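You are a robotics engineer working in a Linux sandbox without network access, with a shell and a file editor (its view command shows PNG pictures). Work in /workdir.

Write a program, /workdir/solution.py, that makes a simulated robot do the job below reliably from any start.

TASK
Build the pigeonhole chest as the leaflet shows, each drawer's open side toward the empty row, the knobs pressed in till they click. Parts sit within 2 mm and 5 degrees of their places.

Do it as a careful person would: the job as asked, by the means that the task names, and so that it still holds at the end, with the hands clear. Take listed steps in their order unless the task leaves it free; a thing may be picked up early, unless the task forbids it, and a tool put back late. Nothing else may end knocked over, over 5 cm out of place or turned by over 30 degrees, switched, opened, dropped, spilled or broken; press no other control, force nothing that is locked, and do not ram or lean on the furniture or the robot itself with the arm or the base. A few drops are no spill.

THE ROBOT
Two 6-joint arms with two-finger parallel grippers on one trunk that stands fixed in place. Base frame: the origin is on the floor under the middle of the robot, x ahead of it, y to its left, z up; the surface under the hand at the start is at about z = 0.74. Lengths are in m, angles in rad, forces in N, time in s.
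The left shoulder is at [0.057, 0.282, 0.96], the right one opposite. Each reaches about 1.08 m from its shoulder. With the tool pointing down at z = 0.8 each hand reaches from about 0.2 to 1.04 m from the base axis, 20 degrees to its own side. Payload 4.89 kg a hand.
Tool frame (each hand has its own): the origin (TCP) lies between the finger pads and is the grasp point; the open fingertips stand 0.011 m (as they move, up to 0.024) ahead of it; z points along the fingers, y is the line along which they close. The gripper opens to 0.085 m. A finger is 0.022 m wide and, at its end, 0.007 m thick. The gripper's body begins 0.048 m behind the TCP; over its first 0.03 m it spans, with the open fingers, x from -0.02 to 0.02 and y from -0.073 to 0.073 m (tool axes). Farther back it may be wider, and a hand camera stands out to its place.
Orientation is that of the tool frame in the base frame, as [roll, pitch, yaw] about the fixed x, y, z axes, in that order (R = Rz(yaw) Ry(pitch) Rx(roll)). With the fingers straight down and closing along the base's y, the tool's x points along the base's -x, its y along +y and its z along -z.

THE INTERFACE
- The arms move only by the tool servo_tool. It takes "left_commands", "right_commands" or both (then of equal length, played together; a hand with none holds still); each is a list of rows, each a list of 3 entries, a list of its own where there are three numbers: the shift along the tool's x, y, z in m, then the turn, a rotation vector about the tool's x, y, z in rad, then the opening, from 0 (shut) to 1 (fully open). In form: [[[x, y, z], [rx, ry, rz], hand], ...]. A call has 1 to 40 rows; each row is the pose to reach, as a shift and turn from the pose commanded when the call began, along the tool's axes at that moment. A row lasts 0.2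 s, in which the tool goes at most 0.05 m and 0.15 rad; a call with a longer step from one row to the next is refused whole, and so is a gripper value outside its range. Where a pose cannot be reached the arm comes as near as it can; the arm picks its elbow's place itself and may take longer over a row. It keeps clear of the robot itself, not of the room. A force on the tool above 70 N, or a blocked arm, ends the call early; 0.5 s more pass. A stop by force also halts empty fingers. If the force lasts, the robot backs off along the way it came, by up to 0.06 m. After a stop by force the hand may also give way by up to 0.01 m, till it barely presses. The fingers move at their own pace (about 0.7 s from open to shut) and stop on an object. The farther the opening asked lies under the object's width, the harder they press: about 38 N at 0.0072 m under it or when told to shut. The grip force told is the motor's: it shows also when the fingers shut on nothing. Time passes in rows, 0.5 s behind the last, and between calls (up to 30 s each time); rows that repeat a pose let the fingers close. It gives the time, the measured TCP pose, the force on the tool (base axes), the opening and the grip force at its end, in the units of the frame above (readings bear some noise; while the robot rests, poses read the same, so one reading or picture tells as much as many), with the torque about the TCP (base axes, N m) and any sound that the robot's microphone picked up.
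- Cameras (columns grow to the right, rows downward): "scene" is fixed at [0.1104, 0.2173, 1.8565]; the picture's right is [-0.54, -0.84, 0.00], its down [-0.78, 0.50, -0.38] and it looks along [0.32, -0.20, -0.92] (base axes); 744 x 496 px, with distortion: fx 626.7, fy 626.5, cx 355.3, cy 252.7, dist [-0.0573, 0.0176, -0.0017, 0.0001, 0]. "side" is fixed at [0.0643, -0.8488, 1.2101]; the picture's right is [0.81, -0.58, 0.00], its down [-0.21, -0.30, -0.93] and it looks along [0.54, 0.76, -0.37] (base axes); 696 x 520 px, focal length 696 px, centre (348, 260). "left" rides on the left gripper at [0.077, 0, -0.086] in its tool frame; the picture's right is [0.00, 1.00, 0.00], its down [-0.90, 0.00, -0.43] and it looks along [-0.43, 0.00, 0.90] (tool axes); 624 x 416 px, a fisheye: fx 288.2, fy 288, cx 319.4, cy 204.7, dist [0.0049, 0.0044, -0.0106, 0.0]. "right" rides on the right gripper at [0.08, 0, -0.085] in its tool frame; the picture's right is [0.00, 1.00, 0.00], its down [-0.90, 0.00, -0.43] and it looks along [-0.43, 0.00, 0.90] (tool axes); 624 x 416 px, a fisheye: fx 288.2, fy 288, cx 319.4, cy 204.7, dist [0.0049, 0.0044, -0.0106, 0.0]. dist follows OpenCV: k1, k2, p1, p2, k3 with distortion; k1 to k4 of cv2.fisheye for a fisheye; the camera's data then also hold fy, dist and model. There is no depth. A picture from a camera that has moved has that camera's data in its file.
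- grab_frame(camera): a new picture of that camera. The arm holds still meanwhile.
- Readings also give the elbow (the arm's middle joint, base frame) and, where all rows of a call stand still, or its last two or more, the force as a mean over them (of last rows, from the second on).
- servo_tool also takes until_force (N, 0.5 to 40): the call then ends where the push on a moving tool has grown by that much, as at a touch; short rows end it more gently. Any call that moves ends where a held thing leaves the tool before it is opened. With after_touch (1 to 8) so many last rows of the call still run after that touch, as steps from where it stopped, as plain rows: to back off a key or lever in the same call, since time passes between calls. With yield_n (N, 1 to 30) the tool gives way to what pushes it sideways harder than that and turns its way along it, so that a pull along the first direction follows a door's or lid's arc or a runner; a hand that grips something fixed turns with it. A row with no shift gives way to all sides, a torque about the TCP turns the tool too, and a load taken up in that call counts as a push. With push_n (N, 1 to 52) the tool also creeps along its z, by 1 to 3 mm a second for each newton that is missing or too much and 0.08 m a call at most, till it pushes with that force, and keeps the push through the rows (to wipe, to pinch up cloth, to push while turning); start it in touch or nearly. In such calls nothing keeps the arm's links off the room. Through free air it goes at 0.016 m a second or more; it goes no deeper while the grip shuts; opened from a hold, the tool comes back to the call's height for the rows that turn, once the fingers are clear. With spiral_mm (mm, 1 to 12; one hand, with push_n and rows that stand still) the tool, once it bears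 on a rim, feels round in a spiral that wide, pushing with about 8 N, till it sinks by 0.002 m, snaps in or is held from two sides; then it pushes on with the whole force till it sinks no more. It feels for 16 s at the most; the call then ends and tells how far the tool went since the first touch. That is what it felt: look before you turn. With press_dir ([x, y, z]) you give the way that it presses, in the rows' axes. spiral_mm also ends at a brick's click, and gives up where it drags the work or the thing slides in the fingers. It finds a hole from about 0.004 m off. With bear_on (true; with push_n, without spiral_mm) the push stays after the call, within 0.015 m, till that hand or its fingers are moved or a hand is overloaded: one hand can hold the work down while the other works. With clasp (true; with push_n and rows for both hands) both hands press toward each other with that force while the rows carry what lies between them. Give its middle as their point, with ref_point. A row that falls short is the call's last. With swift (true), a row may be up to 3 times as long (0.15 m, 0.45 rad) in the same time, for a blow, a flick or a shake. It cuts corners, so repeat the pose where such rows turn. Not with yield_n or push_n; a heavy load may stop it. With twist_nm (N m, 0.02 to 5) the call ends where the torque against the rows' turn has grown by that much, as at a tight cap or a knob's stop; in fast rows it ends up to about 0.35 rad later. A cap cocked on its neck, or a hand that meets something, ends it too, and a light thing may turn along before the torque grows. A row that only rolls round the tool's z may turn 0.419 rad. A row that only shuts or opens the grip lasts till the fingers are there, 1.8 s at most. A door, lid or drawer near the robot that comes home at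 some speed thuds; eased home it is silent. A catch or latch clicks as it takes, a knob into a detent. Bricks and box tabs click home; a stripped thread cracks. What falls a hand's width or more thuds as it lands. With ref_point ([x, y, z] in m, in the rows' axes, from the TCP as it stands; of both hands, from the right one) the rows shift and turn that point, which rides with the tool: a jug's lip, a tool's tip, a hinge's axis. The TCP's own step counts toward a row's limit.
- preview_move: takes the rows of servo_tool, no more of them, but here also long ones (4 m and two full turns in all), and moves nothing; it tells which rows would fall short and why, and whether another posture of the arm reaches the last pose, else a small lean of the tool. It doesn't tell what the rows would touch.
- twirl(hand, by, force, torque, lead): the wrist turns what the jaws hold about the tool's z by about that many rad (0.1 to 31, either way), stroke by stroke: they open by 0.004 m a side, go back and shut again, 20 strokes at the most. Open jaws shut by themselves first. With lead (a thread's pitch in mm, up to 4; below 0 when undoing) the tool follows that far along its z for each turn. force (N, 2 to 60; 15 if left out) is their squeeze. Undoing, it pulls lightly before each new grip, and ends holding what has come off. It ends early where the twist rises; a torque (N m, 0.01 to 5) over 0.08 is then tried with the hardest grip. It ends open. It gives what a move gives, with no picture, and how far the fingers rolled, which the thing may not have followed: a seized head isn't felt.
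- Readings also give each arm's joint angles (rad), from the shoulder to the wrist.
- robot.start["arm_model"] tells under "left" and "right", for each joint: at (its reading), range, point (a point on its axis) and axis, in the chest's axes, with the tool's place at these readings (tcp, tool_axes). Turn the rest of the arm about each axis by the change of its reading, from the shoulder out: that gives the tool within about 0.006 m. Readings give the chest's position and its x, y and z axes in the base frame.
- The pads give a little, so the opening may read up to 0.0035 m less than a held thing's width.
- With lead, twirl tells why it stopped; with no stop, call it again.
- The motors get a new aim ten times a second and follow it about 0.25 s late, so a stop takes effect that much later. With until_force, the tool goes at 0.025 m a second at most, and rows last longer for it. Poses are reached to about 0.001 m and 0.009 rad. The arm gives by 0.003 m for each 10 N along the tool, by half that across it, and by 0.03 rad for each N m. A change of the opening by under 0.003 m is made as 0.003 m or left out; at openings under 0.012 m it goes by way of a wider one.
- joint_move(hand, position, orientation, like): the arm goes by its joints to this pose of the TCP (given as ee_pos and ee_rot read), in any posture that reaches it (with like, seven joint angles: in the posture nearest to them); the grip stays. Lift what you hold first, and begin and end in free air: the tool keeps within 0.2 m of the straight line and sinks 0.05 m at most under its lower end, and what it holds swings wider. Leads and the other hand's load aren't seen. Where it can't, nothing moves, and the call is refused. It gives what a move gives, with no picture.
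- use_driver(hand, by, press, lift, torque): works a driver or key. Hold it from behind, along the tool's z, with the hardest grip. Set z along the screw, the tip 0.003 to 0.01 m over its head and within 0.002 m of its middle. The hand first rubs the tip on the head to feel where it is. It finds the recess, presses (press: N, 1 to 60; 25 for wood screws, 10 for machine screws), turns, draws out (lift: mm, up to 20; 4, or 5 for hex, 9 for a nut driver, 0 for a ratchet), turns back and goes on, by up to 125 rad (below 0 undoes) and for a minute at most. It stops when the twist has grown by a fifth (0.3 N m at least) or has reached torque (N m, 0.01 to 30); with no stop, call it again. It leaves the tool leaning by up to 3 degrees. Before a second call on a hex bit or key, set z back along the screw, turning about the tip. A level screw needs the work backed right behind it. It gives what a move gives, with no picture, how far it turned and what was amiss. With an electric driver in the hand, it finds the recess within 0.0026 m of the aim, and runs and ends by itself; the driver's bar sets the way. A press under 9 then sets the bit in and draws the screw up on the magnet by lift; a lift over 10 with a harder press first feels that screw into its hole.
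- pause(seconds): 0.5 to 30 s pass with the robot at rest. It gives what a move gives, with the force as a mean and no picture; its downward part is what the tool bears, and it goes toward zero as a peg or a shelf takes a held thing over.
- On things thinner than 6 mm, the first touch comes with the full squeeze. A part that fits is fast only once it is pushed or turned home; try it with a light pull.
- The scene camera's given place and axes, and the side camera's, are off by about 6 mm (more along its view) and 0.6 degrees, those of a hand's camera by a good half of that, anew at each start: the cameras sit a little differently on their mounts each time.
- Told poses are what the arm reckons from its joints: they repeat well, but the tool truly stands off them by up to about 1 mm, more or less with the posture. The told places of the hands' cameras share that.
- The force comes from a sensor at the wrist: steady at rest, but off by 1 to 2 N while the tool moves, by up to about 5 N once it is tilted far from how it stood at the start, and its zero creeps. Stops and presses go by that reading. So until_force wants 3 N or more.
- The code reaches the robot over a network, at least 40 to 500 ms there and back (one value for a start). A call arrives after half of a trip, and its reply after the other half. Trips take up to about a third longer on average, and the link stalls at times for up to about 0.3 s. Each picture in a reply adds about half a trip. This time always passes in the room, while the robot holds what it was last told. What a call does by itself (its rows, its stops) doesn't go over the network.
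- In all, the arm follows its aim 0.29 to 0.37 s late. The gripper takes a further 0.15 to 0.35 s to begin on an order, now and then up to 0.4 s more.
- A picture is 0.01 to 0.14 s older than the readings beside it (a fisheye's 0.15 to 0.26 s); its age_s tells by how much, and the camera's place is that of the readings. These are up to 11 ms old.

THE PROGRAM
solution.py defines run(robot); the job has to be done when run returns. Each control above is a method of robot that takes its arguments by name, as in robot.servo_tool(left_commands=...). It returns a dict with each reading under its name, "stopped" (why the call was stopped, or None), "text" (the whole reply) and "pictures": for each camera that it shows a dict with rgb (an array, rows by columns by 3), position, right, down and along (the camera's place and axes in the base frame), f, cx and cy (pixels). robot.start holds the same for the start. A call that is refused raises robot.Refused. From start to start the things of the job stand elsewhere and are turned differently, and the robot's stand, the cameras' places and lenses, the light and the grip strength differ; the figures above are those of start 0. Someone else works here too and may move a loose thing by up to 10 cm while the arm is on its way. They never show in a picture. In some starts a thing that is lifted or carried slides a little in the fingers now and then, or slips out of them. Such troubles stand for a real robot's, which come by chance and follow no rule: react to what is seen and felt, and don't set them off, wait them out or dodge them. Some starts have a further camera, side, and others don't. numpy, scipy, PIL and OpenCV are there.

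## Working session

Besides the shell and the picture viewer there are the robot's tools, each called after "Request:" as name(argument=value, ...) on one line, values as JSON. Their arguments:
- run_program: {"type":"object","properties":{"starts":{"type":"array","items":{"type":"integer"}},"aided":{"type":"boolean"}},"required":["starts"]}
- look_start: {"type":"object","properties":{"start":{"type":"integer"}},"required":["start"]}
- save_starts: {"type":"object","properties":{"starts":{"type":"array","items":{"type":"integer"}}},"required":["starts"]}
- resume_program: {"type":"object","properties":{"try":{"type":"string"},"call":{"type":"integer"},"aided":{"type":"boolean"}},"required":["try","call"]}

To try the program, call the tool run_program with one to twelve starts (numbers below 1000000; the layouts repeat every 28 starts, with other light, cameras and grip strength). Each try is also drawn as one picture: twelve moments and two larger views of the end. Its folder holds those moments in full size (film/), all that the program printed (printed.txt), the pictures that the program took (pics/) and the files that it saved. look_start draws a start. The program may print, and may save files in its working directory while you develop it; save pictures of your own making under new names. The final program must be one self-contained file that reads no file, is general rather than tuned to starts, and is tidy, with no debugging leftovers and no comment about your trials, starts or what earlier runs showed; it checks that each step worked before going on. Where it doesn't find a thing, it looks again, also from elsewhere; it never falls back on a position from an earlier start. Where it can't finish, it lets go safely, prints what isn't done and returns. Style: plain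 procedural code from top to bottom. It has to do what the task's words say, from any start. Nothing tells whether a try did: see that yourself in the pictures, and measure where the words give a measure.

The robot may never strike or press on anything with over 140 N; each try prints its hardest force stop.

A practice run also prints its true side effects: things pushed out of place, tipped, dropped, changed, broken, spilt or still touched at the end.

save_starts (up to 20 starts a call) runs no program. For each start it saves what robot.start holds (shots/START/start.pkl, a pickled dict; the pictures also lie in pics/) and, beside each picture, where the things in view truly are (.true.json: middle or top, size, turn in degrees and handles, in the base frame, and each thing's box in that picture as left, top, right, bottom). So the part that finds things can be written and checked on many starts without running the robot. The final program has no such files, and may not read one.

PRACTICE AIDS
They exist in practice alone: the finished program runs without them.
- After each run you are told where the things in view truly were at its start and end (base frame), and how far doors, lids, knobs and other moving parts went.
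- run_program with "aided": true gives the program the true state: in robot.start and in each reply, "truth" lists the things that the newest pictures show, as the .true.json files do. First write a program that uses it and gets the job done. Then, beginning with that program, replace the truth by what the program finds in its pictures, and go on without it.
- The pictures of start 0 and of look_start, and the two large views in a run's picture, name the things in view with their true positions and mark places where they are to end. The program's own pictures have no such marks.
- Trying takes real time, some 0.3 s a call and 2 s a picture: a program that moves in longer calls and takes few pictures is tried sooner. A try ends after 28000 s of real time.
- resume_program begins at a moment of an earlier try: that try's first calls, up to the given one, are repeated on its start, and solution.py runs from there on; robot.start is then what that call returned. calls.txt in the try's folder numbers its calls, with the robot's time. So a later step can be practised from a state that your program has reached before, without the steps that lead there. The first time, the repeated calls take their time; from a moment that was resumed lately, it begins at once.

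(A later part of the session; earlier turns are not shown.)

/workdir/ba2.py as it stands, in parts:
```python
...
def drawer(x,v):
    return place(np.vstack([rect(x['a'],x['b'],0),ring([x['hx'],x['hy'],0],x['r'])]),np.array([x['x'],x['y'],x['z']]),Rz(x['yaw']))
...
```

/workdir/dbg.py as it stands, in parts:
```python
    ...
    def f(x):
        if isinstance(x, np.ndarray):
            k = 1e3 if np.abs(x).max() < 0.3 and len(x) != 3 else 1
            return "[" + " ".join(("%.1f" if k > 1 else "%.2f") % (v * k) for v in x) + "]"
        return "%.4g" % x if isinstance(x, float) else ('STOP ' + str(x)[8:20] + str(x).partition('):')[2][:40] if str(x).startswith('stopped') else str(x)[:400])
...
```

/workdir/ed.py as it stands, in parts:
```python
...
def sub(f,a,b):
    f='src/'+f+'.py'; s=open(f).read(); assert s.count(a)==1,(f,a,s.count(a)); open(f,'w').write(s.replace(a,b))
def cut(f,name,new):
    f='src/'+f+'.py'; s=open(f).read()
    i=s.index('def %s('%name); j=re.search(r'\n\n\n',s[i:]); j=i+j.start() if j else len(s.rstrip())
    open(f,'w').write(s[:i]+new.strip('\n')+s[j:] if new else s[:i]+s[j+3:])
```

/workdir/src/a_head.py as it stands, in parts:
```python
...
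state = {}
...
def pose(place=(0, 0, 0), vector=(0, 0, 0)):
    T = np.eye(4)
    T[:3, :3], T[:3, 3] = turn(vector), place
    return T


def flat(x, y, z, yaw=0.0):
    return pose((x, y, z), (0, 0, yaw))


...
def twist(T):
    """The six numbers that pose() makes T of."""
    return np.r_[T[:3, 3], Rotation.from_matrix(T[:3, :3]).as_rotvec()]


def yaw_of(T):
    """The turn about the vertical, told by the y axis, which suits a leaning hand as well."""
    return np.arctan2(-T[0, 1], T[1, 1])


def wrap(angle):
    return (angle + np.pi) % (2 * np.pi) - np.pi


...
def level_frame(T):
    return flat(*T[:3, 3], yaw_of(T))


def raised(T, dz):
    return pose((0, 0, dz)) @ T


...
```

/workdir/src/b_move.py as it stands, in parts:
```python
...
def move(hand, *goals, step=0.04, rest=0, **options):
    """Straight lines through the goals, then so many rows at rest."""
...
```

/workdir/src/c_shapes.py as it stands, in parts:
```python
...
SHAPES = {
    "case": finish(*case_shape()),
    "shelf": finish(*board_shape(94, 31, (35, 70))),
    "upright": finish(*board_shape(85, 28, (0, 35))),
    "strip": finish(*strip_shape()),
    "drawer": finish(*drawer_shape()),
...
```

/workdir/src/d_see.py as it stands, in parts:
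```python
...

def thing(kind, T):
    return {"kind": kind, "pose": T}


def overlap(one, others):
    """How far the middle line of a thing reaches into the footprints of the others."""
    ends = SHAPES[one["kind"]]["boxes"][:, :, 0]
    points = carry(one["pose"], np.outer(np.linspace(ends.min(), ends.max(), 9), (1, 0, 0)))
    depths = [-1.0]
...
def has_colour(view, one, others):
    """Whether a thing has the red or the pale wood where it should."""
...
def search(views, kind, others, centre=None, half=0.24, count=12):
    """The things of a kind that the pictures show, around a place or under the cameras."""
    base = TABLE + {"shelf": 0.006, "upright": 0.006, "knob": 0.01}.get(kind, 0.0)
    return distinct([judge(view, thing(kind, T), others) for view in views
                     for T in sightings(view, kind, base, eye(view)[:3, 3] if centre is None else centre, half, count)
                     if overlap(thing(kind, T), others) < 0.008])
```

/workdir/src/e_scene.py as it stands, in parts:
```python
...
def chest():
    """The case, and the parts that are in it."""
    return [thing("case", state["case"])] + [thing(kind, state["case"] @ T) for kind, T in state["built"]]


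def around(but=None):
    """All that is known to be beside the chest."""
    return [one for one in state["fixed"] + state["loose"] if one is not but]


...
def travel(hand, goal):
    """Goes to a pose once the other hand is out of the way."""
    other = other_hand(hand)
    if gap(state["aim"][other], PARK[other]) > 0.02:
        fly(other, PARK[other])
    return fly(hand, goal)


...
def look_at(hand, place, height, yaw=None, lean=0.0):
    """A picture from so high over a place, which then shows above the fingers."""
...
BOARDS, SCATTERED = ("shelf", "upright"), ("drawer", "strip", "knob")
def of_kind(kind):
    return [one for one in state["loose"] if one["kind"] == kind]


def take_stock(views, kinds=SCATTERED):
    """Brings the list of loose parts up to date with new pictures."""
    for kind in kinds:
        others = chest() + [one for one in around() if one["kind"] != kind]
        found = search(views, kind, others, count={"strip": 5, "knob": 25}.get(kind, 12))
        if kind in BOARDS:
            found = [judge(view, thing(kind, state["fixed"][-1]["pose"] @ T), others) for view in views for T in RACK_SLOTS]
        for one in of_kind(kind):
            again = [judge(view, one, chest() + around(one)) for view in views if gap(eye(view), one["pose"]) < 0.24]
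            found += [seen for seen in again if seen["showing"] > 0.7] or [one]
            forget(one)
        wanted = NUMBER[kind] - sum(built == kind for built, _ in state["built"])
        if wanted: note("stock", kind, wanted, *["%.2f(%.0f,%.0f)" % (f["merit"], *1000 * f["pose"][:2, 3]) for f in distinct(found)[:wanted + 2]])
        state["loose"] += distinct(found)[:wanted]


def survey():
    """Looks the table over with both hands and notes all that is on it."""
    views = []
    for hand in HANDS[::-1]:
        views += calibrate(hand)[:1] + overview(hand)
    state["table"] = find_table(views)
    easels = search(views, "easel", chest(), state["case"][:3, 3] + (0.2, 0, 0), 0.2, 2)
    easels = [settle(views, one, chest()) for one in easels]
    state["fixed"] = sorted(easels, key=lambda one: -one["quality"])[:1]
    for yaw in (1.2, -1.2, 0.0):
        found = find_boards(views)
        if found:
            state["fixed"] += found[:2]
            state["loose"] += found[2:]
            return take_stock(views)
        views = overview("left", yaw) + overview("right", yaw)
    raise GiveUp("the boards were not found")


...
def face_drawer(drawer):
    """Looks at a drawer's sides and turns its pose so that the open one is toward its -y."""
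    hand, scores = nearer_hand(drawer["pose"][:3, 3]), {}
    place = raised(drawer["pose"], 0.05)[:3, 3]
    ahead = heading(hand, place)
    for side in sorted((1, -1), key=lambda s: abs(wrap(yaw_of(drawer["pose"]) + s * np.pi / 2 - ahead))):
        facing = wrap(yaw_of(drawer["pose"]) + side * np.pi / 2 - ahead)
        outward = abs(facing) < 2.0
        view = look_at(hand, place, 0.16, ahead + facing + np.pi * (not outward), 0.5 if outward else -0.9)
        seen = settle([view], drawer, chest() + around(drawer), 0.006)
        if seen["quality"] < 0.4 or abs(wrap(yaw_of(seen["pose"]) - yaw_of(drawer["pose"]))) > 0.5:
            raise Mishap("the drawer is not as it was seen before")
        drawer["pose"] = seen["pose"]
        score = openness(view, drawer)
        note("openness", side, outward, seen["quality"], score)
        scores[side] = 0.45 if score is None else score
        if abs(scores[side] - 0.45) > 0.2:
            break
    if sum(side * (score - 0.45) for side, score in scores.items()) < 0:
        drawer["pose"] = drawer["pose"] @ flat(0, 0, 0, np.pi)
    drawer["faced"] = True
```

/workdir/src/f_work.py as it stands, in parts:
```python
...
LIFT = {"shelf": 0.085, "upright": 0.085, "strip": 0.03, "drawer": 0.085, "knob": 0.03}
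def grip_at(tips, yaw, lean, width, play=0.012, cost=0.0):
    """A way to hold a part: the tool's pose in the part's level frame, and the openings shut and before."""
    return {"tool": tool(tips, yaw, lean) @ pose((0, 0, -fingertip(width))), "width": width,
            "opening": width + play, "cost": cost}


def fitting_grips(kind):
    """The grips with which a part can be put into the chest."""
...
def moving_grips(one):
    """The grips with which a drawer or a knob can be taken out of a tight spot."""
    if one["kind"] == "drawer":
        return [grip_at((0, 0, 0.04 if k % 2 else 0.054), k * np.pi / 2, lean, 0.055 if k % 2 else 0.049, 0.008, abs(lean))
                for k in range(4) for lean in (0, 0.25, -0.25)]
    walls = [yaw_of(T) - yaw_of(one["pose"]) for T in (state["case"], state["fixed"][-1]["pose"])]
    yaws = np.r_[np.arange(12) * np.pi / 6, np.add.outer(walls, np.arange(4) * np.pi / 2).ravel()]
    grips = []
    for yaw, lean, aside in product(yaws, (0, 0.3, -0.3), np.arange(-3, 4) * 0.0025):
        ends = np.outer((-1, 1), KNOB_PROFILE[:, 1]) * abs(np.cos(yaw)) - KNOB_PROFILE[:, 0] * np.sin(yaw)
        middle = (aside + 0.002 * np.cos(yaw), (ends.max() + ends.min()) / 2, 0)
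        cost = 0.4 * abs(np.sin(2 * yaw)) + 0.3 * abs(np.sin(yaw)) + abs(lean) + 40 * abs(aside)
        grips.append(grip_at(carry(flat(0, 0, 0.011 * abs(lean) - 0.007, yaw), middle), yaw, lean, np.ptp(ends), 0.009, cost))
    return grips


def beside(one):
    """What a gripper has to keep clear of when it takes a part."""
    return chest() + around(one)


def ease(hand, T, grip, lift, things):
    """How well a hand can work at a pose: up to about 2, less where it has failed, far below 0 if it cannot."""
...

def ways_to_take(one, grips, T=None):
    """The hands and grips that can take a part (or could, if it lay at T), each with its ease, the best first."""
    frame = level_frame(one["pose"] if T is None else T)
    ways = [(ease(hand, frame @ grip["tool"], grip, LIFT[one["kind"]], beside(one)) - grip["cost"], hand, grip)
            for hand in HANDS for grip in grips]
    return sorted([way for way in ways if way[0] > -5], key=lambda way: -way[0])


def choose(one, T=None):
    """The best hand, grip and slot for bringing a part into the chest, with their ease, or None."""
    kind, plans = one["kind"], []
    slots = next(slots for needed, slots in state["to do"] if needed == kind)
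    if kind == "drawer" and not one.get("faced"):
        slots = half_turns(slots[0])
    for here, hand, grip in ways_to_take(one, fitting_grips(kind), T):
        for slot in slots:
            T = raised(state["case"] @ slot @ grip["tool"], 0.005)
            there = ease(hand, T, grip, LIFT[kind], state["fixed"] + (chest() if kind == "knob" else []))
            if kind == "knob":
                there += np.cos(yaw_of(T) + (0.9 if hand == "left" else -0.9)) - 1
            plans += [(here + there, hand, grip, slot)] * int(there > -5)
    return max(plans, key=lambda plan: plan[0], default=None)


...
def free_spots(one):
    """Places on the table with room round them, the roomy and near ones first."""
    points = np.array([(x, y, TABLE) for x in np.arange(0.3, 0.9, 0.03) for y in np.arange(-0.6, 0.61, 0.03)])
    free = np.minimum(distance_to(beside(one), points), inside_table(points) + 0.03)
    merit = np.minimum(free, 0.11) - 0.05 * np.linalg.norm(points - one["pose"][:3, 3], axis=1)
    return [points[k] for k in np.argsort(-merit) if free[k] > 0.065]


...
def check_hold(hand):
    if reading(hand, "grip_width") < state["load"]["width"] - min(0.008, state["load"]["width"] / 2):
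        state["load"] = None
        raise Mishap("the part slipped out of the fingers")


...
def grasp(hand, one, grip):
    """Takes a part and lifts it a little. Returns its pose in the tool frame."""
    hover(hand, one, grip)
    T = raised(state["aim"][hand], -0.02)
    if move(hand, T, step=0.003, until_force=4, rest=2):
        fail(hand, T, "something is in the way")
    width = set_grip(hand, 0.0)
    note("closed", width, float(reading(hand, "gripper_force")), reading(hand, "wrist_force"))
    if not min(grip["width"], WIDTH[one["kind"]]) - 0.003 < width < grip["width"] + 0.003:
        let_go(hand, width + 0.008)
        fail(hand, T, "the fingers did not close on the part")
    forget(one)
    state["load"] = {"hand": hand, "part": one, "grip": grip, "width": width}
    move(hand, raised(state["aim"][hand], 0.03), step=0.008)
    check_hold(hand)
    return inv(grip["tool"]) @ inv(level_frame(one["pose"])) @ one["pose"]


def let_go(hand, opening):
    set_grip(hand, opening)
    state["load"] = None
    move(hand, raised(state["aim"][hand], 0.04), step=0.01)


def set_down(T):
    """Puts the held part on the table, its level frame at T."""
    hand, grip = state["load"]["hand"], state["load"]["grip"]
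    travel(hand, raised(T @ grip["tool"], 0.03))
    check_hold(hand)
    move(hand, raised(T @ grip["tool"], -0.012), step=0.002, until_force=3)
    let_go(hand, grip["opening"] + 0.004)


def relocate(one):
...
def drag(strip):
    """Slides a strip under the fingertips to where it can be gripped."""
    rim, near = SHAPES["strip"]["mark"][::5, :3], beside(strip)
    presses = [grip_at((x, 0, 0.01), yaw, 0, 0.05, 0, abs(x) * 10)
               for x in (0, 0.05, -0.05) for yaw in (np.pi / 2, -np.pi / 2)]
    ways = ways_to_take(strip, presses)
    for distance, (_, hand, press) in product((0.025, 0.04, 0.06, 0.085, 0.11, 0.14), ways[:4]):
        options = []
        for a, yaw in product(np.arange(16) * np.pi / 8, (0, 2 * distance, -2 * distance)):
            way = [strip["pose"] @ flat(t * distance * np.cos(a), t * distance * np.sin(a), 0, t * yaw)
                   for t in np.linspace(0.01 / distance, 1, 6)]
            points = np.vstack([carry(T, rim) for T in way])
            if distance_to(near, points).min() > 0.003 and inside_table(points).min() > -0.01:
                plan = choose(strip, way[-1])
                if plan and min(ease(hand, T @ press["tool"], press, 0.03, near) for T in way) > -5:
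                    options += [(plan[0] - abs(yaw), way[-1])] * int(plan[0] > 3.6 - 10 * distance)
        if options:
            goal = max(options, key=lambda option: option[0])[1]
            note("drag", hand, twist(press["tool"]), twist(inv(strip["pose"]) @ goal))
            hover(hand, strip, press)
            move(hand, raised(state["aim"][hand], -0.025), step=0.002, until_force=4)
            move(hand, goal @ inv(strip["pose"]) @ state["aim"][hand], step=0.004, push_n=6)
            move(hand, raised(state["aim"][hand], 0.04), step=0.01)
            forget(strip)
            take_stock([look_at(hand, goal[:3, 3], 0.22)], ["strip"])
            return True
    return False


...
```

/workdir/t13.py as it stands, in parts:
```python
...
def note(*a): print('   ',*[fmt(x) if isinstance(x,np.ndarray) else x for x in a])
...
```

```bash
cd /workdir && cat src/g_fit.py dbg.py lib.py ed.py lg.sh
```

```text
# ---------------------------------------------------------------- watching a held part

def watch(hand, place, kind):
    """Posts the free hand beside the working one, where its camera sees a place from the side."""
    watcher = other_hand(hand)
    side = 1 if watcher == "left" else -1
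    bearing, away, height = (-side * 1.25, 0.2, 0.12) if kind == "knob" else (-side * 0.9, 0.26, 0.19)
    ahead = np.array([np.cos(bearing), np.sin(bearing), 0])
    lean = np.arctan2(away, height) - 0.5
    T = pose(vector=lean * np.cross(ahead, UP)) @ tool((0, 0, 0), bearing - side * 1.05)
    T[:3, 3] = place - away * ahead + height * UP - T[:3, :3] @ state["mount"][watcher][:3, 3]
    state["grip"][watcher] = 0.0
    fly(watcher, T)


def in_hand(views, kind, held):
    """A held part's pose in the tool frame as the pictures show it, and how sure that is."""
    T, pads = views[0]["tool"], pose((0, 0, fingertip(WIDTH[kind]) - 0.008))

    def slid(x):
        return pads @ pose(x[:3], x[3:6]) @ inv(pads) @ held

    def posed(x, view):
        return inv(eye(view)) @ T @ np.diag([1, 1 + x[6], 1, 1]) @ slid(x)

    spread = np.array([0.01, 0.001, 0.01, 0.003, 0.1, 0.01, 1e-4 / WIDTH[kind]])
    if kind == "knob":
        spread[3:6] = (0.03, 0.2, 0.03)

    def sights(x):
        pairs = [(view, outline(view, [thing(kind, T @ slid(x))], chest())) for view in views]
        return [(view, edges) for view, edges in pairs if len(edges) > 12]

    best, unmoved = (held, 0.0), np.zeros(7)
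    for shift, swing in ((0.002, 0.03), (0.012, 0.16), (0.025, 0.4)) if sights(unmoved) else ():
        x = sweep(sights(unmoved), posed, unmoved, np.array([shift, 0, shift, 0, swing * (3 if kind == "knob" else 1), 0, 0]))
        x, quality = polish(sights(x) or sights(unmoved), posed, x, spread)
        note("  in hand", quality, x, [len(e) for _, e in sights(x)])
        if quality > best[1] + 0.03:
            best = (slid(x), quality)
        if quality > 0.55:
            break
    return best


def sight(hand, kind, held):
    """Pictures by both hands: the working hand's view, the case in it (or None) and the part's pose in the hand."""
    check_hold(hand)
    views = [look(hand), look(other_hand(hand))]
    case, from_side = (see_case(view, [thing(kind, views[0]["tool"] @ held)]) for view in views)
    if case is None and from_side is None:
        return views[0], None, held
    if case is None or from_side is None:
        case = from_side = from_side if case is None else case
    views[1]["told"] = case @ inv(from_side) @ views[1]["told"]
    state["case"] = levelled(case)
    return views[0], case, in_hand(views, kind, held)[0]


# ---------------------------------------------------------------- fitting parts into the chest

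ENTRY = {"shelf": 0.07, "upright": 0.07, "strip": 0.009, "drawer": 0.07, "knob": 0.007}
LET_GO = {"shelf": 0.0, "upright": 0.0, "strip": 0.0, "drawer": 0.034, "knob": 0.001}
HALF_LENGTH = {"shelf": 0.092, "upright": 0.083, "strip": 0.075, "drawer": 0.03, "knob": 0.0}


def offset(hand, goal, part, kind):
    """How a part stands off a goal, in level axes that turn with the hand: shift of its leading end, and turn."""
    axes = turn((0, 0, yaw_of(state["aim"][hand])))
    lead = (0.022 if kind == "knob" else 0, 0, 0)
    return np.r_[(carry(part, lead) - carry(goal, lead)) @ axes, twist(part @ inv(goal))[3:] @ axes]


def bring(hand, kind, held, slot):
    travel(hand, state["case"] @ raised(slot, ENTRY[kind] + 0.02) @ inv(held))
    check_hold(hand)
    watch(hand, carry(state["case"], raised(slot, ENTRY[kind])[:3, 3]), kind)


def line_up(hand, kind, held, slot):
    """Brings a held part just over its slot. Returns its pose in the hand and its height over the slot."""
    above = raised(slot, ENTRY[kind] + 0.003)
    for attempt in range(7):
        view, case, held = sight(hand, kind, held)
        if case is None:
            find_case(other_hand(hand))
            bring(hand, kind, held, slot)
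            continue
        off = offset(hand, case @ above, view["tool"] @ held, kind)
        note("off", off)
        worst = max(abs(off[0]), abs(off[1]) + abs(off[5]) * HALF_LENGTH[kind], abs(off[2]) / 3)
        if worst < 0.0005 + 0.0002 * attempt and np.abs(off[3:5]).max() < (0.05 if kind == "knob" else 0.012):
            return held, ENTRY[kind] + 0.003 + off[2]
        steer(hand, view, case @ above @ inv(held), step=0.01, rest=2)
    raise Mishap("the part could not be lined up")


def jiggle(hand, kind, held, drop, size):
    """Lowers a held part slowly while its ends feel about for their way in."""
    T, poses = state["aim"][hand], []
    middle = flat(*(T @ held)[:3, 3], yaw_of(T))
    for k in range(1, 39):
        a, b, c = size * min(k / 3, (38 - k) / 5, 1) * np.sin(2 * np.pi * k / np.array([8, 11, 13]))
        if kind in ("drawer", "knob"):
            x, y, yaw = a, b, c / 0.1 * (kind == "drawer")
        else:
            x, y, yaw = 0.7 * c, (a + b) / 2, (a - b) / 2 / HALF_LENGTH[kind]
        poses.append(middle @ flat(x, y, -drop * k / 38, yaw) @ inv(middle) @ T)
    return play(hand, poses + [poses[-1]] * 2)


def lower(hand, by, force, step):
    """Goes down till it meets resistance. Returns how far it got."""
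    start = state["aim"][hand]
    move(hand, raised(start, -by), step=step, until_force=force, rest=2)
    return start[2, 3] - measured(hand)[2, 3]


def put_in(hand, kind, held, slot):
    """Feeds a held part into its slot and lets go of it there."""
    bring(hand, kind, held, slot)
    for attempt in range(6):
        held, height = line_up(hand, kind, held, slot)
        home = state["aim"][hand][2, 3] - height
        move(hand, raised(state["aim"][hand], ENTRY[kind] + 0.0005 - height))
        jiggle(hand, kind, held, 0.0025 if kind == "knob" else 0.0035, 0.0012 + 0.0003 * attempt)
        note("jiggled", reading(hand, "wrist_force"), reading(hand, "torque"))
        lower(hand, 0.005, 4, 0.001)
        view, case, now = sight(hand, kind, held)
        off = offset(hand, (state["case"] if case is None else case) @ slot, view["tool"] @ now, kind)
        note("OFF", kind, off, twist(inv(held) @ now), 1000 * (measured(hand)[2, 3] - home))
        held, height = now, off[2]
        if kind == "knob":
            entered = height < 0.004 and np.linalg.norm(off[:2]) < 0.003
        else:
            entered = height < ENTRY[kind] - 0.005 and np.abs(off[3:5]).max() < 0.04
        for push in range(5 if entered and case is not None else 0):
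            height -= lower(hand, height - LET_GO[kind] + 0.004 * (kind in BOARDS + ("strip",)), 5, 0.002)
            note("down", kind, 1000 * height, reading(hand, "wrist_force"))
            if height < LET_GO[kind] + 0.004:
                return let_go(hand, WIDTH[kind] + 0.008)
            jiggle(hand, kind, held, 0.001, 0.0012 + 0.0004 * push)
            height -= 0.001
        move(hand, raised(state["aim"][hand], ENTRY[kind] + 0.012 - height), step=0.004, rest=2)
    raise Mishap("the part would not go in")


TOP = {"shelf": 0.07, "upright": 0.07, "strip": 0.01, "drawer": 0.07, "knob": 0.007}


def press_home(hand, kind, slot):
    """Presses on a part with shut fingers, and feels that it sits at its height. A knob has to click too."""
    top = raised(state["case"] @ slot, TOP[kind])
    yaws = [heading(hand, top[:3, 3])] if kind == "knob" else yaw_of(top) + np.array([-1, 1]) * np.pi / 2
    T = min((tool(top[:3, 3], yaw) for yaw in yaws), key=lambda T: abs(wrist_turn(hand, T)))
    T = leaned_to_reach(hand, T @ pose((0, 0, -fingertip(0))))
    state["grip"][hand] = 0.0
    move(hand, raised(T, 0.045), rest=2)
    for force in (25, 35, 48) if kind == "knob" else (0, 12, 20):
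        lower(hand, state["aim"][hand][2, 3] - T[2, 3] + 0.008, 5, 0.002)
        if force:
            play(hand, [state["aim"][hand]] * 8, push_n=force)
            note("pushed", reading(hand, "wrist_force"), 1000 * (measured(hand)[2, 3] - T[2, 3]))
            move(hand, raised(T, 0.008), step=0.004)
            lower(hand, 0.016, 5, 0.002)
        height = measured(hand)[2, 3] - T[2, 3]
        note("PRESSED", kind, force, 1000 * height, state["heard"])
        move(hand, raised(T, 0.012), step=0.006)
        if height < -0.005:
            raise Mishap("the part is not in its place")
        if height < 0.0013 and (kind != "knob" or "snap" in state["heard"] or "click" in state["heard"]):
            return
    raise GiveUp("a " + kind + " does not sit right")


def free_hands():
    """Sets down on the table what a hand still holds."""
    if state["load"]:
        one = state["load"]["part"]
        hand, T = state["load"]["hand"], level_frame(one["pose"])
        for spot in free_spots(one) if one["kind"] in BOARDS else ():
            T[:3, 3] = spot
            if reachable(hand, T @ state["load"]["grip"]["tool"]):
                break
        try:
            set_down(T)
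        except Mishap:
            pass


def fit_part(kind):
    """Brings a part of a kind into its slot, looking again after whatever goes wrong."""
    mishaps = 0
    for _ in range(24):
        place = None
        try:
            if not of_kind(kind):
                raise Mishap("no such part is in sight")
            plans = [(plan, one) for plan, one in zip(map(choose, of_kind(kind)), of_kind(kind)) if plan]
            if not plans:
                place = of_kind(kind)[mishaps % len(of_kind(kind))]["pose"][:3, 3]
                if not make_room(kind):
                    raise Mishap("there is no room for the fingers")
                continue
            (score, hand, grip, slot), one = max(
                plans, key=lambda p: p[0][0] + 2 * min(p[1].get("merit", 1), 0.7) + 9 * p[1].get("faced", 0))
            place = one["pose"][:3, 3]
            if kind == "drawer" and not one.get("faced"):
                face_drawer(one)
                continue
            note("PLAN", kind, hand, score, twist(one["pose"]), twist(grip["tool"]))
            state["heard"] = ""
            put_in(hand, kind, grasp(hand, one, grip), slot)
            press_home(hand, kind, slot)
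            state["built"].append((kind, slot))
            return
        except Rethink:
            note("RETHINK")
            continue
        except Mishap as mishap:
            note("MISHAP", mishap)
            free_hands()
            look_again(kind, place, mishaps)
            mishaps += 1
    raise GiveUp("a " + kind + " could not be fitted")


def steps():
    """The leaflet's steps: each part with its slot in the case's frame. The row at -y stays empty."""
    cells = [(x, y) for y in (0.056, 0) for x in (-0.062, 0, 0.062)]
    order = [("shelf", half_turns(flat(0, y, 0.006))) for y in (0.028, -0.028)]
    order += [("upright", half_turns(flat(x, 0, 0.006, np.pi / 2))) for x in (0.031, -0.031)]
    order += [("strip", half_turns(flat(0, y, 0.076))) for y in (0.09, -0.09)]
    order += [("drawer", [flat(x, y, 0.006)]) for x, y in cells]
    order += [("knob", [flat(x, y, 0.091, k * np.pi / 8) @ pose(vector=(0, np.pi / 2, 0)) for k in range(16)])
              for x, y in sorted(cells, key=lambda cell: -carry(state["case"], (*cell, 0))[0])]
    return order


def build():
    survey()
    if np.sin(yaw_of(state["case"])) > 0:
        state["case"] = state["case"] @ flat(0, 0, 0, np.pi)
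    state["to do"] = steps()
    while state["to do"]:
        if len(state["to do"]) == NUMBER["knob"]:
            take_stock(overview("right") + overview("left"), ["knob"])
        fit_part(state["to do"][0][0])
        state["to do"].pop(0)


def run(robot):
    state.update(robot=robot, read=robot.start, built=[], fixed=[], loose=[], failed=[], load=None, heard="")
    state["aim"] = {hand: measured(hand) for hand in HANDS}
    state["grip"] = {hand: FULL_OPENING for hand in HANDS}
    state["mount"] = {hand: inv(measured(hand)) @ camera_pose(robot.start["pictures"][hand]) for hand in HANDS}
    state["mount_error"] = {hand: np.eye(4) for hand in HANDS}
    try:
        build()
        note("DONE")
    except (GiveUp, robot.Refused) as reason:
        note("GIVEUP", reason)
        left = {kind: number - sum(built == kind for built, _ in state["built"]) for kind, number in NUMBER.items()}
        print("Not finished: %s. Still to fit: %s." % (reason, ", ".join("%d x %s" % (n, k) for k, n in left.items() if n)))
        free_hands()
    for hand in HANDS:
        fly(hand, PARK[hand])


import pickle as _pk, traceback as _tb
_log = open("log.txt", "w")
_views = []
def note(*a):
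    def f(x):
        if isinstance(x, np.ndarray):
            k = 1e3 if np.abs(x).max() < 0.3 and len(x) != 3 else 1
            return "[" + " ".join(("%.1f" if k > 1 else "%.2f") % (v * k) for v in x) + "]"
        return "%.4g" % x if isinstance(x, float) else ('STOP ' + str(x)[8:20] + str(x).partition('):')[2][:40] if str(x).startswith('stopped') else str(x)[:400])
    print("%4.0f v%d" % (state["read"]["time_s"], len(_views) - 1), *map(f, a), file=_log, flush=True)
_look = look
def look(hand):
    view = _look(hand)
    keep = {k: v for k, v in view.items() if k not in ("light", "logs", "red")}
    keep["rgb"] = cv2.imencode(".png", view["rgb"])[1]
    keep["state"] = _pk.dumps({k: v for k, v in state.items() if k not in ("robot", "read")})
    _views.append(keep)
    return view
_take = take_readings
def take_readings(reply):
    if reply["stopped"] and "as much as was asked" not in reply["stopped"]:
        note("HALT", " " + reply["stopped"][:200])
    if "short" in reply["text"]:
        note("SHORT", [l[:200] for l in reply["text"].split("\n") if "short" in l])
    if "sound" in reply["text"] or "heard" in reply["text"]:
        note("SOUND", [l for l in reply["text"].split("\n") if "sound" in l or "heard" in l])
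    return _take(reply)
_run = run
def run(robot):
    try:
        _run(robot)
    except Exception:
        note("CRASH"); _tb.print_exc(file=_log); _log.flush(); print("CRASH")
    finally:
        _pk.dump(_views, open("views.pkl", "wb"))
import pickle,glob,time,sys
src=''.join(open(f).read() for f in sorted(glob.glob('/workdir/src/*.py')))
exec(compile(src,'all','exec'),globals())
from dev import tile
def note(*a): pass
STARTS=[28,29,30,31,32,35,37,41,46,47,49,50]
def survey(s):
    sh,st,pp=pickle.load(open(f'/workdir/runs/008_start{s}/shots.pkl','rb'))
    state['read']=st
    state['mount']={h:inv(measured(h))@camera_pose(pp[h]) for h in HANDS}
    state['mount_error']={h:np.eye(4) for h in HANDS}
    try: state['mount_error']=pickle.load(open(f'/workdir/cal/{s}.pkl','rb'))
    except Exception: pass
    return [dict(make_view(x[1],x[2],{x[1]:(camera_pose(x[2])@inv(state['mount'][x[1]]),0.085)}),name=x[0]) for x in sh],st['truth']
def true(truth,name):
    return [flat(*t['centre'][:2],t['foot_top_z'][0],np.radians(t['yaw'])) for t in truth if name in t['name']]
def draw(view,items,s=2,crop=None):
    im=cv2.resize(view['rgb'][...,::-1],None,fx=s,fy=s,interpolation=cv2.INTER_CUBIC); U=[]
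    for P,col in items:
        uv=pixels(view,carry(inv(eye(view)),P)); U.append(uv)
        for u in uv: cv2.circle(im,(int(round(((u[0]+.5)*s-.5)*16)),int(round(((u[1]+.5)*s-.5)*16))),14,col,-1,cv2.LINE_AA,4)
    if crop:
        U=np.vstack(U); a=np.clip(U.min(0)-crop,0,None).astype(int)*s; b=(U.max(0)+crop).astype(int)*s; im=im[a[1]:b[1],a[0]:b[0]]
    return im
def shown(view,parts,others=[]): return carry(parts[0]['pose'],outline(view,parts,others)[:,:3])
def fmt(a,k=1e3,f='%6.1f'): return ' '.join(f%(v*k) for v in a)
def ray(view,uv):
    x=(np.array(uv,float)-(view['cx'],view['cy']))/(view['f'],view['fy']); td=np.linalg.norm(x); t=td
    for _ in range(9): t=td/np.polyval(np.r_[view['dist'][::-1],1.0],t*t)
    return eye(view)[:3,3],eye(view)[:3,:3]@np.r_[x/td*np.sin(t),np.cos(t)]
def hit(view,uv,k,val):
    p,d=ray(view,uv); return p+d*(val-p[k])/d[k]
_cache={}
def V(run,k):
    """view k of a run folder prefix; also restores the state of that moment"""
    if run not in _cache:
        f=sorted(glob.glob(f'/workdir/runs/{run}*/views.pkl'))[-1]; _cache.clear(); _cache[run]=pickle.load(open(f,'rb'))
    v=dict(_cache[run][k]); state.update(pickle.loads(v['state'])); v['rgb']=cv2.imdecode(v['rgb'],1)
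    return make_view(v['hand'],v,v.get('grippers') or {v['hand']:(v['tool'],v['opening'])})
import re
def sub(f,a,b):
    f='src/'+f+'.py'; s=open(f).read(); assert s.count(a)==1,(f,a,s.count(a)); open(f,'w').write(s.replace(a,b))
def cut(f,name,new):
    f='src/'+f+'.py'; s=open(f).read()
    i=s.index('def %s('%name); j=re.search(r'\n\n\n',s[i:]); j=i+j.start() if j else len(s.rstrip())
    open(f,'w').write(s[:i]+new.strip('\n')+s[j:] if new else s[:i]+s[j+3:])
for d in runs/$1_start*; do echo "== $d"; grep -E "MISHAP|HALT|SHORT|thud|GIVEUP|DONE|CRASH|RETHINK|relocate|drag|blocked" $d/log.txt | sed 's/; the commanded pose is now the measured one//' | cut -c1-${2:-90} | awk '{k=$3 $4 $5 $6 $7; if(k==p){n++} else {if(n)print "     (+" n ")"; n=0; print}; p=k} END{if(n)print "     (+" n ")"}'; done
```

```bash
cd /workdir && sed -n 285,357p src/d_see.py; head -12 src/e_scene.py; cat t13.py; cat mk.sh
```

```text
    return least < redness(view, carry(one["pose"], top * (0.7, 0.5, 1)), others) < most


def likeness(view, knob, others):
    """How well a patch of pale wood on the bare table fills a knob's outline, and no more than that."""
    T, source = knob["pose"], eye(view)[:3, 3]
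    ray = T[:3, 3] - source
    axes = np.linalg.svd(ray[None])[2][1:]
    grid = np.array(list(product(np.arange(-0.03, 0.03, 0.002), repeat=2)))
    outside = np.min([np.linalg.norm(grid - u * axes @ T[:3, 0], axis=1) - r
                      for u, r in ((0.001, 0.0095), (0.012, 0.0058), (0.0185, 0.004))], axis=0)
    points = T[:3, 3] + grid @ axes
    inner, outer = points[outside < -0.0015], points[np.abs(outside - 0.0045) < 0.0015]
    shows, *bare = (in_sight(view, p, others) for p in (inner, behind(source, inner), behind(source, outer)))
    if shows.sum() < 20 or bare[1].sum() < 15:
        return 0.0
    inner, outer = inner[shows], outer[bare[1]]
    wood, table = (colours(view, p) @ (REDNESS + 0.06) for p in (inner, outer))
    step = np.median(wood) - np.median(table)
    divide = np.median(table) + 0.45 * step
    plausible = redness(view, inner, []) < 0.16 and redness(view, outer, []) < 0.09
    seen = min(shows.mean() / 0.8, 1) * min(0.6 + 0.6 * bare[0].mean(), 1) * min(0.5 + bare[1].mean(), 1)
    return plausible * seen * (wood > divide).mean() * (table < divide).mean() * np.clip(step / 0.04 - 0.5, 0, 1)


def settle(views, one, others, span=0.004):
    """Fits a thing that rests on the table or in the rack."""
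    kind, T = one["kind"], one["pose"]
    size = np.linalg.norm(SHAPES[kind]["mark"][:, :2], axis=1).max()
    spans = (span, 0.04 if kind == "easel" else span, 0, 0, 0, min(span / size, 0.3))
    spread = RESTING
    starts = [T, T @ flat(0, 0, 0, np.pi / 2)] if kind in ("drawer", "drawer on its front") else [T]
    if kind == "knob":
        spread = (0.01, 0.01, 0.0005, 0.001, 0.008, 0.2)
        starts = [flat(*T[:2, 3], TABLE + z, yaw_of(T)) @ pose(vector=(0, dip, 0)) for z, dip in KNOB_RESTS]
    T, quality = max((fit(views, [thing(kind, S)], others, spans, spread) for S in starts), key=lambda f: f[1])
    if kind == "knob":
        T, quality = fit(views, [thing(kind, T)], others, np.zeros(6), spread)
    return dict(thing(kind, T), quality=quality)


LYING = ("drawer on its back", "drawer on its side")
KNOB_RESTS = ((0.01, 0.0), (0.0107, 0.267))
RESTING = (0.01, 0.01, 0.0003, 0.002, 0.002, 0.1)
RACK_SLOTS = [pose((0, y, 0.006)) for y in (-0.06, -0.02, 0.02, 0.06)]


def judge(view, one, others, span=0.004):
    """A thing fitted to one picture, with its merit: how well it fits, less if much of it is hidden."""
    seen = settle([view], one, others, span)
    showing = len(outline(view, [seen], others)) / len(outline(view, [seen], [], whole=True))
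    if one["kind"] == "knob":
        merit = likeness(view, seen, others) * min(0.6 + 0.6 * seen["quality"], 1)
    else:
        merit = seen["quality"] * min(showing / 0.7, 1) * has_colour(view, seen, others)
    return dict(seen, showing=showing, merit=merit)


def distinct(found):
    """The surest of the finds that overlap, the surest first."""
    kept = []
    for one in sorted(found, key=lambda f: -f["merit"]):
        if one["merit"] > 0.35 and overlap(one, kept) < -0.002:
            kept.append(one)
    return kept


def search(views, kind, others, centre=None, half=0.24, count=12):
    """The things of a kind that the pictures show, around a place or under the cameras."""
    base = TABLE + {"shelf": 0.006, "upright": 0.006, "knob": 0.01}.get(kind, 0.0)
    return distinct([judge(view, thing(kind, T), others) for view in views
                     for T in sightings(view, kind, base, eye(view)[:3, 3] if centre is None else centre, half, count)
                     if overlap(thing(kind, T), others) < 0.008])


# ---------------------------------------------------------------- what is known of the room

def chest():
    """The case, and the parts that are in it."""
    return [thing("case", state["case"])] + [thing(kind, state["case"] @ T) for kind, T in state["built"]]


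def around(but=None):
    """All that is known to be beside the chest."""
    return [one for one in state["fixed"] + state["loose"] if one is not but]
from lib import *
from st1 import things
import time
def note(*a): print('   ',*[fmt(x) if isinstance(x,np.ndarray) else x for x in a])
class Planned(Exception): pass
def hover(*a): raise Planned()
import lib; lib.hover=hover; lib.note=note
def setup(s):
    T=things(s); mk=lambda name,kind:[thing(kind,flat(*t['centre'][:2],t['foot_top_z'][0]+(0.01 if kind=='knob' else 0),np.radians(t['yaw']))@pose((-0.0075*(kind=='knob'),0,0))) for t in T if name in t['name']]
    state['case']=mk('case','case')[0]['pose']
    if np.sin(yaw_of(state["case"])) > 0: state["case"] = state["case"] @ flat(0, 0, 0, np.pi)
    sh=mk('shelf','shelf'); x0,y0=min(o['pose'][:2,3].tolist() for o in sh)
    state['fixed']=[thing('easel',flat(x0+0.18,y0-0.27,TABLE)),thing('block',flat(x0-0.1,y0,TABLE,-np.pi/2)),thing('rack',flat(x0+0.06,y0,TABLE,-np.pi/2))]
    state['loose']=sh+mk('upright','upright')+mk('strip','strip')+mk('drawer','drawer')+mk('knob','knob'); state['built']=[]
    state['table']=np.array([[-1,0,x0-0.213],[0,1,-(y0+0.33)],[0,-1,y0-0.87]])
if __name__=='__main__':
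  for s in map(int,sys.argv[1:]):
    setup(s); t=time.time(); out=[]
    state["to do"]=steps()
    for kind,slots in steps()[:15]:
        plans=[(choose(o),o) for o in of_kind(kind)]; plans=[p for p in plans if p[0]]
        if plans:
            p,o=max(plans,key=lambda p:p[0][0]); out.append('%s%s%.1f'%(kind[0],p[1][0].upper(),p[0]))
        else:
            o=of_kind(kind)[0]; t1=time.time()
            try: make_room(kind); out.append(kind[0]+'-FAIL')
            except Planned: out.append(kind[0]+'-move(%.0fs)'%(time.time()-t1))
        state["to do"].pop(0); forget(o); state['built'].append((kind,slots[0]))
    print(s,' '.join(out),'%.0fs'%(time.time()-t),flush=True)
cd /workdir; cat src/*.py dbg.py $1 > solution.py; python -m py_compile solution.py
```

```bash
cd /workdir && grep -h openness runs/01[456]_start*/log.txt | awk '{print $6}' | sort -n | awk '{a[NR]=$1} END{print NR, a[1],a[2],a[3],a[4],a[5],a[6],a[int(NR/10)],a[int(NR/2)]}'; for d in runs/01[3456]_start*; do grep -B4 -H "slipped" $d/log.txt | cut -c1-170; done | head -60
```

```text
74 0.4069 0.4074 0.419 0.7573 0.7682 0.769 0.7903 0.92
runs/014_start3/log.txt- 440 v60 found strip 1 [(0.65, 0.534, -0.132), (0.3, 0.438, 0.061)]
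runs/014_start3/log.txt- 440 v60 PLAN strip right 3.184 [0.53 -0.13 0.74 0.00 0.00 1.49] [-0.07 0.00 0.03 0.00 3.14 0.00]
runs/014_start3/log.txt- 447 v61 hover strip 0.7808 [-0.2 0.3 0.1 -0.0 -1.1 0.3]
runs/014_start3/log.txt- 455 v61 closed 0.018 25.8 [-0.20 0.50 0.20]
runs/014_start3/log.txt: 456 v61 MISHAP the part slipped out of the fingers
runs/015_start57/log.txt- 682 v91 hover drawer 0.7697 [0.1 -0.9 -0.1 0.1 0.1 2.6]
runs/015_start57/log.txt- 689 v91 closed 0.055 44.3 [0.70 0.50 0.50]
runs/015_start57/log.txt- 690 v91 HALT  stopped in row 9 (right hand): the held thing left the tool; the commanded pose is now the measured one
runs/015_start57/log.txt- 690 v91 SOUND ['heard: thud']
runs/015_start57/log.txt: 693 v91 MISHAP the part slipped out of the fingers
runs/016_start105/log.txt- 492 v68 PLAN drawer left 3.886 [0.60 -0.20 0.74 -0.00 0.00 2.23] [-0.00 -0.00 0.07 -2.22 2.22 0.00]
runs/016_start105/log.txt- 503 v69 hover drawer 0.8548 [-0.1 -0.4 -0.2 -0.2 -0.4 2.2]
runs/016_start105/log.txt- 509 v69 closed 0.0549 29.3 [-0.30 0.30 0.30]
runs/016_start105/log.txt- 509 v69 HALT  stopped in row 4 (left hand): the held thing left the tool; the commanded pose is now the measured one
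runs/016_start105/log.txt: 511 v69 MISHAP the part slipped out of the fingers
runs/016_start88/log.txt-1734 v211 hover knob 0.4432 [0.8 0.9 0.4 -0.3 267.4 -2.1]
runs/016_start88/log.txt-1740 v211 closed 0.0196 24.4 [-2.00 0.30 -0.70]
runs/016_start88/log.txt-1741 v211 HALT  stopped in row 7 (left hand): the held thing left the tool; the commanded pose is now the measured one
runs/016_start88/log.txt-1741 v211 SOUND ['heard: thud']
runs/016_start88/log.txt:1743 v211 MISHAP the part slipped out of the fingers
runs/016_start89/log.txt- 583 v83 hover drawer 0.9082 [-0.2 0.2 -0.3 -0.5 -0.1 0.4]
runs/016_start89/log.txt- 590 v83 closed 0.0548 23.4 [-0.50 0.20 3.10]
runs/016_start89/log.txt- 591 v83 HALT  stopped in row 4 (right hand): the held thing left the tool; the commanded pose is now the measured one
runs/016_start89/log.txt- 591 v83 SOUND ['heard: thud']
runs/016_start89/log.txt: 593 v83 MISHAP the part slipped out of the fingers
--
runs/016_start89/log.txt- 687 v97 PLAN drawer right 4.087 [0.54 -0.27 0.74 -0.00 -0.00 -2.55] [-0.00 -0.00 0.07 -2.22 2.22 0.00]
runs/016_start89/log.txt- 690 v98 hover drawer 0.7817 [-0.1 0.9 -0.2 -0.2 -0.2 -1.7]
runs/016_start89/log.txt- 697 v98 closed 0.0548 24 [0.00 0.40 0.50]
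runs/016_start89/log.txt- 698 v98 HALT  stopped in row 5 (right hand): the held thing left the tool; the commanded pose is now the measured one
runs/016_start89/log.txt: 700 v98 MISHAP the part slipped out of the fingers
runs/016_start94/log.txt- 466 v60 PLAN strip right 3.468 [0.51 -0.26 0.74 0.00 0.00 -1.27] [0.05 0.00 0.03 0.00 3.14 0.00]
runs/016_start94/log.txt- 476 v61 hover strip 0.8431 [0.3 -1.6 -0.1 -0.0 0.2 4.5]
runs/016_start94/log.txt- 483 v61 closed 0.0179 34.4 [-0.60 0.00 -0.90]
runs/016_start94/log.txt- 483 v61 HALT  stopped in row 4 (right hand): the held thing left the tool; the commanded pose is now the measured one
runs/016_start94/log.txt: 485 v61 MISHAP the part slipped out of the fingers
```

```bash
cd /workdir && cp -r src src_016b && cat > e1.py <<'EOF'
from ed import *
sub('d_see','''def thing(kind, T):
    return {"kind": kind, "pose": T}
''','''def thing(kind, T):
    return {"kind": kind, "pose": T}


def name(one):
    """What a thing is, however it lies."""
    return one["kind"].split()[0]
''')
sub('d_see','''LYING = ("drawer on its back", "drawer on its side")
''','''LYING = ("drawer on its back", "drawer on its side")
TIPPED = {"drawer on its back": "drawer", "drawer on its side": "drawer", "drawer on its front": "drawer on its back"}
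''')
sub('d_see','''        merit = seen["quality"] * min(showing / 0.7, 1) * has_colour(view, seen, others)
    return dict(seen, showing=showing, merit=merit)''','''        merit = seen["quality"] * min(showing / 0.7, 1) * has_colour(view, seen, others)
    return dict(seen, showing=showing, merit=merit * (0.9 if one["kind"] in TIPPED else 1))''')
sub('e_scene','''if one["kind"] == kind]


def take_stock(views, kinds=SCATTERED):
    """Brings the list of loose parts up to date with new pictures."""
    for kind in kinds:
        others = chest() + [one for one in around() if one["kind"] != kind]
        found = search(views, kind, others, count={"strip": 5, "knob": 25}.get(kind, 12))
''','''if name(one) == kind]


def take_stock(views, kinds=SCATTERED, fallen=True):
    """Brings the list of loose parts up to date with new pictures."""
    for kind in kinds:
        others = chest() + [one for one in around() if name(one) != kind]
        found = search(views, kind, others, count={"strip": 5, "knob": 25}.get(kind, 12))
        for shape in [shape for shape in TIPPED if fallen and shape.startswith(kind)]:
            found += search(views, shape, others, count=6)
''')
sub('e_scene','return take_stock(views)','return take_stock(views, fallen=False)')
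sub('e_scene','''*["%.2f(%.0f,%.0f)" % (f["merit"], *1000 * f["pose"][:2, 3])''','''*["%.2f%s(%.0f,%.0f)" % (f["merit"], f["kind"][13:], *1000 * f["pose"][:2, 3])''')
sub('e_scene','''        if seen["quality"] < 0.4 or abs(wrap(yaw_of(seen["pose"]) - yaw_of(drawer["pose"]))) > 0.5:
            raise''','''        if seen["quality"] < 0.5 or abs(wrap(yaw_of(seen["pose"]) - yaw_of(drawer["pose"]))) > 0.5:
            raise''')
sub('f_work','''def beside(one):''','''def tipping_grips(kind):
    """The slanting grips with which a fallen drawer is given a quarter turn toward upright."""
    length, width, height = SHAPES[kind]["boxes"][0, 1]
    after = flat(0, 0, 0, np.pi / 2 * (kind == "drawer on its back")) @ pose((height / 2, 0, length), (0, -np.pi / 2, 0))
    grips = [grip_at((length - 0.021, 0, height - 0.021), yaw, -lean * np.cos(yaw), 2 * width, 0.01, abs(lean - 0.8))
             for yaw in (0, np.pi) for lean in (0.8, 0.6, 1.0)]
    return [dict(grip, put=after @ grip["tool"], becomes=TIPPED[kind]) for grip in grips]


def beside(one):''')
sub('f_work','''    walls = [yaw_of(T)''','''    if one["kind"] in TIPPED:
        length, width, height = SHAPES[one["kind"]]["boxes"][0, 1]
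        return tipping_grips(one["kind"]) + [
            grip_at((0, 0, height - 0.025), k * np.pi / 2, 0, 2 * (length if k % 2 else width), 0.008, 2) for k in range(4)]
    walls = [yaw_of(T)''')
sub('f_work','grip, LIFT[one["kind"]], beside(one))','grip, LIFT[name(one)], beside(one))')
sub('f_work','''    kind, plans = one["kind"], []
    slots = next(slots for needed, slots in state["to do"] if needed == kind)
''','''    kind, plans = one["kind"], []
    if kind in TIPPED:
        return None
    slots = next(slots for needed, slots in state["to do"] if needed == kind)
''')
sub('f_work','WIDTH[one["kind"]]) - 0.003','WIDTH[name(one)]) - 0.003')
cut('f_work','set_down','''
def set_down(T):
    """Puts the held part on the table, which it should meet when the tool is at T."""
    hand, grip = state["load"]["hand"], state["load"]["grip"]
    travel(hand, raised(T, 0.03))
    check_hold(hand)
    move(hand, raised(T, -0.012), step=0.002, until_force=3)
    let_go(hand, grip["opening"] + 0.004)
''')
cut('f_work','relocate','''
def prospect(one, kind, T):
    """How well the work could go on with a part if it lay at T, as that kind: up to about 4."""
    moved, things = dict(thing(kind, T), faced=one.get("faced")), beside(one)
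    if kind in TIPPED:
        return 2 * max([ease(hand, T @ grip["tool"], grip, 0.03, things) for hand in HANDS for grip in tipping_grips(kind)])
    plan = choose(moved, things)
    return plan[0] if plan else -9.0


def relocate(one):
    """Moves a drawer or a knob to a free spot, turned so that it can be fitted from there."""
    for _, hand, grip in ways_to_take(one, moving_grips(one), beside(one))[:6]:
        put, kind = grip.get("put", grip["tool"]), grip.get("becomes", one["kind"])
        for spot in free_spots(one)[:120:3]:
            poses = [flat(*spot[:2], one["pose"][2, 3], yaw) for yaw in np.arange(12) * np.pi / 6]
            options = [(prospect(one, kind, T), T) for T in poses if ease(hand, T @ put, grip, 0.03, beside(one)) > 1]
            merit, T = max(options, key=lambda option: option[0], default=(0, None))
            if merit > 2.8:
                note("relocate", one["kind"], hand, twist(one["pose"]), twist(grip["tool"]), twist(T))
                grasp(hand, one, grip)
                set_down(T @ put)
                take_stock([look_at(hand, spot, 0.2)], [name(one)])
                return True
    return False
''')
cut('f_work','ways_to_take','''
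def ways_to_take(one, grips, things):
    """The hands and grips that can take a part from among some things, each with its ease, the best first."""
    frame = level_frame(one["pose"])
    ways = [(ease(hand, frame @ grip["tool"], grip, LIFT[name(one)], things) - grip["cost"], hand, grip)
            for hand in HANDS for grip in grips]
    return sorted([way for way in ways if way[0] > -5], key=lambda way: -way[0])
''')
sub('f_work','def choose(one, T=None):','def choose(one, things):')
sub('f_work','ways_to_take(one, fitting_grips(kind), T)','ways_to_take(one, fitting_grips(kind), things)')
sub('f_work','ways = ways_to_take(strip, presses)','ways = ways_to_take(strip, presses, near)')
sub('f_work','''                plan = choose(strip, way[-1])
                if plan and min(ease(hand, T @ press["tool"], press, 0.03, near) for T in way) > -5:
                    options += [(plan[0] - abs(yaw), way[-1])] * int(plan[0] > 3.6 - 10 * distance)
''','''                merit = prospect(strip, "strip", way[-1])
                if merit > 3.6 - 10 * distance and min(ease(hand, T @ press["tool"], press, 0.03, near) for T in way) > -5:
                    options.append((merit - abs(yaw), way[-1]))
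''')
sub('g_fit','            set_down(T)\n','            set_down(T @ state["load"]["grip"]["tool"])\n')
sub('g_fit','''[(plan, one) for plan, one in zip(map(choose, of_kind(kind)), of_kind(kind)) if plan]''','''[(choose(one, beside(one)), one) for one in of_kind(kind)]
            plans = [(plan, one) for plan, one in plans if plan]''')
EOF
python e1.py && sed -i 's/choose(o),o/choose(o,beside(o)),o/; s/state\[.built.\]=\[\]/state["built"]=[]; state["failed"]=[]/' t13.py && grep -n "name\b" src/*.py | head -30; python t13.py 0 1 2 3 5
```

```text
src/b_move.py:11:def reading(hand, name):
src/b_move.py:12:    return np.array(state["read"][hand + "_" + name], float)
src/d_see.py:266:def name(one):
src/e_scene.py:224:    return [one for one in state["loose"] if name(one) == kind]
src/e_scene.py:230:        others = chest() + [one for one in around() if name(one) != kind]
src/f_work.py:77:    ways = [(ease(hand, frame @ grip["tool"], grip, LIFT[name(one)], things) - grip["cost"], hand, grip)
src/f_work.py:166:    if not min(grip["width"], WIDTH[name(one)]) - 0.003 < width < grip["width"] + 0.003:
src/f_work.py:212:                take_stock([look_at(hand, spot, 0.2)], [name(one)])
    drag left   -0.0   -0.0   31.2 -2221.4 2221.4    0.0    0.0  -25.0    0.0    0.0    0.0  -50.0
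    relocate knob right  395.1  224.4  750.0    0.0    0.0 -1448.6    4.5   -0.0   17.3 -3141.6    0.0    0.0  450.0 -210.0  750.0    0.0    0.0 3141.6
0 sL3.8 sL3.8 uL3.8 uL4.0 sL3.5 s-move(12s) dL4.1 dR4.1 dR4.1 dR4.1 dR4.0 dR4.0 kL3.6 kR3.2 k-move(6s) 21s
    relocate knob left  621.2  185.8  750.0    0.0    0.0 2164.2    5.1   -2.1   16.7 2773.9 1474.9   -0.0  660.0  390.0  750.0   -0.0   -0.0 -2094.4
1 sL3.8 sL3.8 uL3.8 uL4.0 sR4.0 sL3.7 dR4.1 dR4.1 dR4.1 dR4.1 dR4.0 dR4.0 kL3.5 kL3.4 k-move(5s) 8s
    relocate knob right  344.3  325.2  750.0    0.0    0.0  698.1    1.5    3.3   16.9 1074.5 2952.1   -0.0  390.0 -180.0  750.0    0.0    0.0 3141.6
2 sL3.8 sL3.8 uL3.9 uL4.1 sR4.0 sR3.0 dR4.1 dR4.1 dR4.1 dR4.0 dR4.0 dR2.7 kL3.7 kL3.3 k-move(5s) 9s
    drag right   -0.0   -0.0   31.2 -2221.4 2221.4    0.0   55.4  -23.0    0.0    0.0    0.0 -120.0
    relocate knob left  779.1   83.7  750.0    0.0    0.0 2827.4    7.5   -5.0   16.8 2221.4 2221.4   -0.0  900.0  330.0  750.0    0.0    0.0 -1047.2
    relocate knob left  647.7   86.6  750.0    0.0    0.0 1396.3    1.9    0.3   17.2 3129.6  273.8   -0.0  690.0  390.0  750.0   -0.0   -0.0 -2094.4
3 sL3.8 sL3.8 uL3.8 uL4.0 sR2.2 s-move(61s) dR4.1 dR4.1 dR4.1 dR4.0 dR4.0 dR4.0 kL3.6 k-move(5s) k-move(7s) 76s
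    relocate knob left  435.0  154.6  750.0    0.0    0.0 1710.4    7.2   -0.7   16.7 2371.0 2061.1   -0.0  450.0 -180.0  750.0    0.0    0.0 3141.6
    relocate knob left  643.3  198.9  750.0    0.0    0.0 2181.7    2.9    1.3   17.0 -2996.2  944.7    0.0  840.0  390.0  750.0   -0.0   -0.0 -1570.8
5 sL3.8 sL3.8 uL3.9 uL4.0 sR4.0 sL3.5 dL4.1 dR4.1 dR4.1 dL4.1 dL4.1 dR4.1 kR3.6 k-move(7s) k-move(5s) 16s
```

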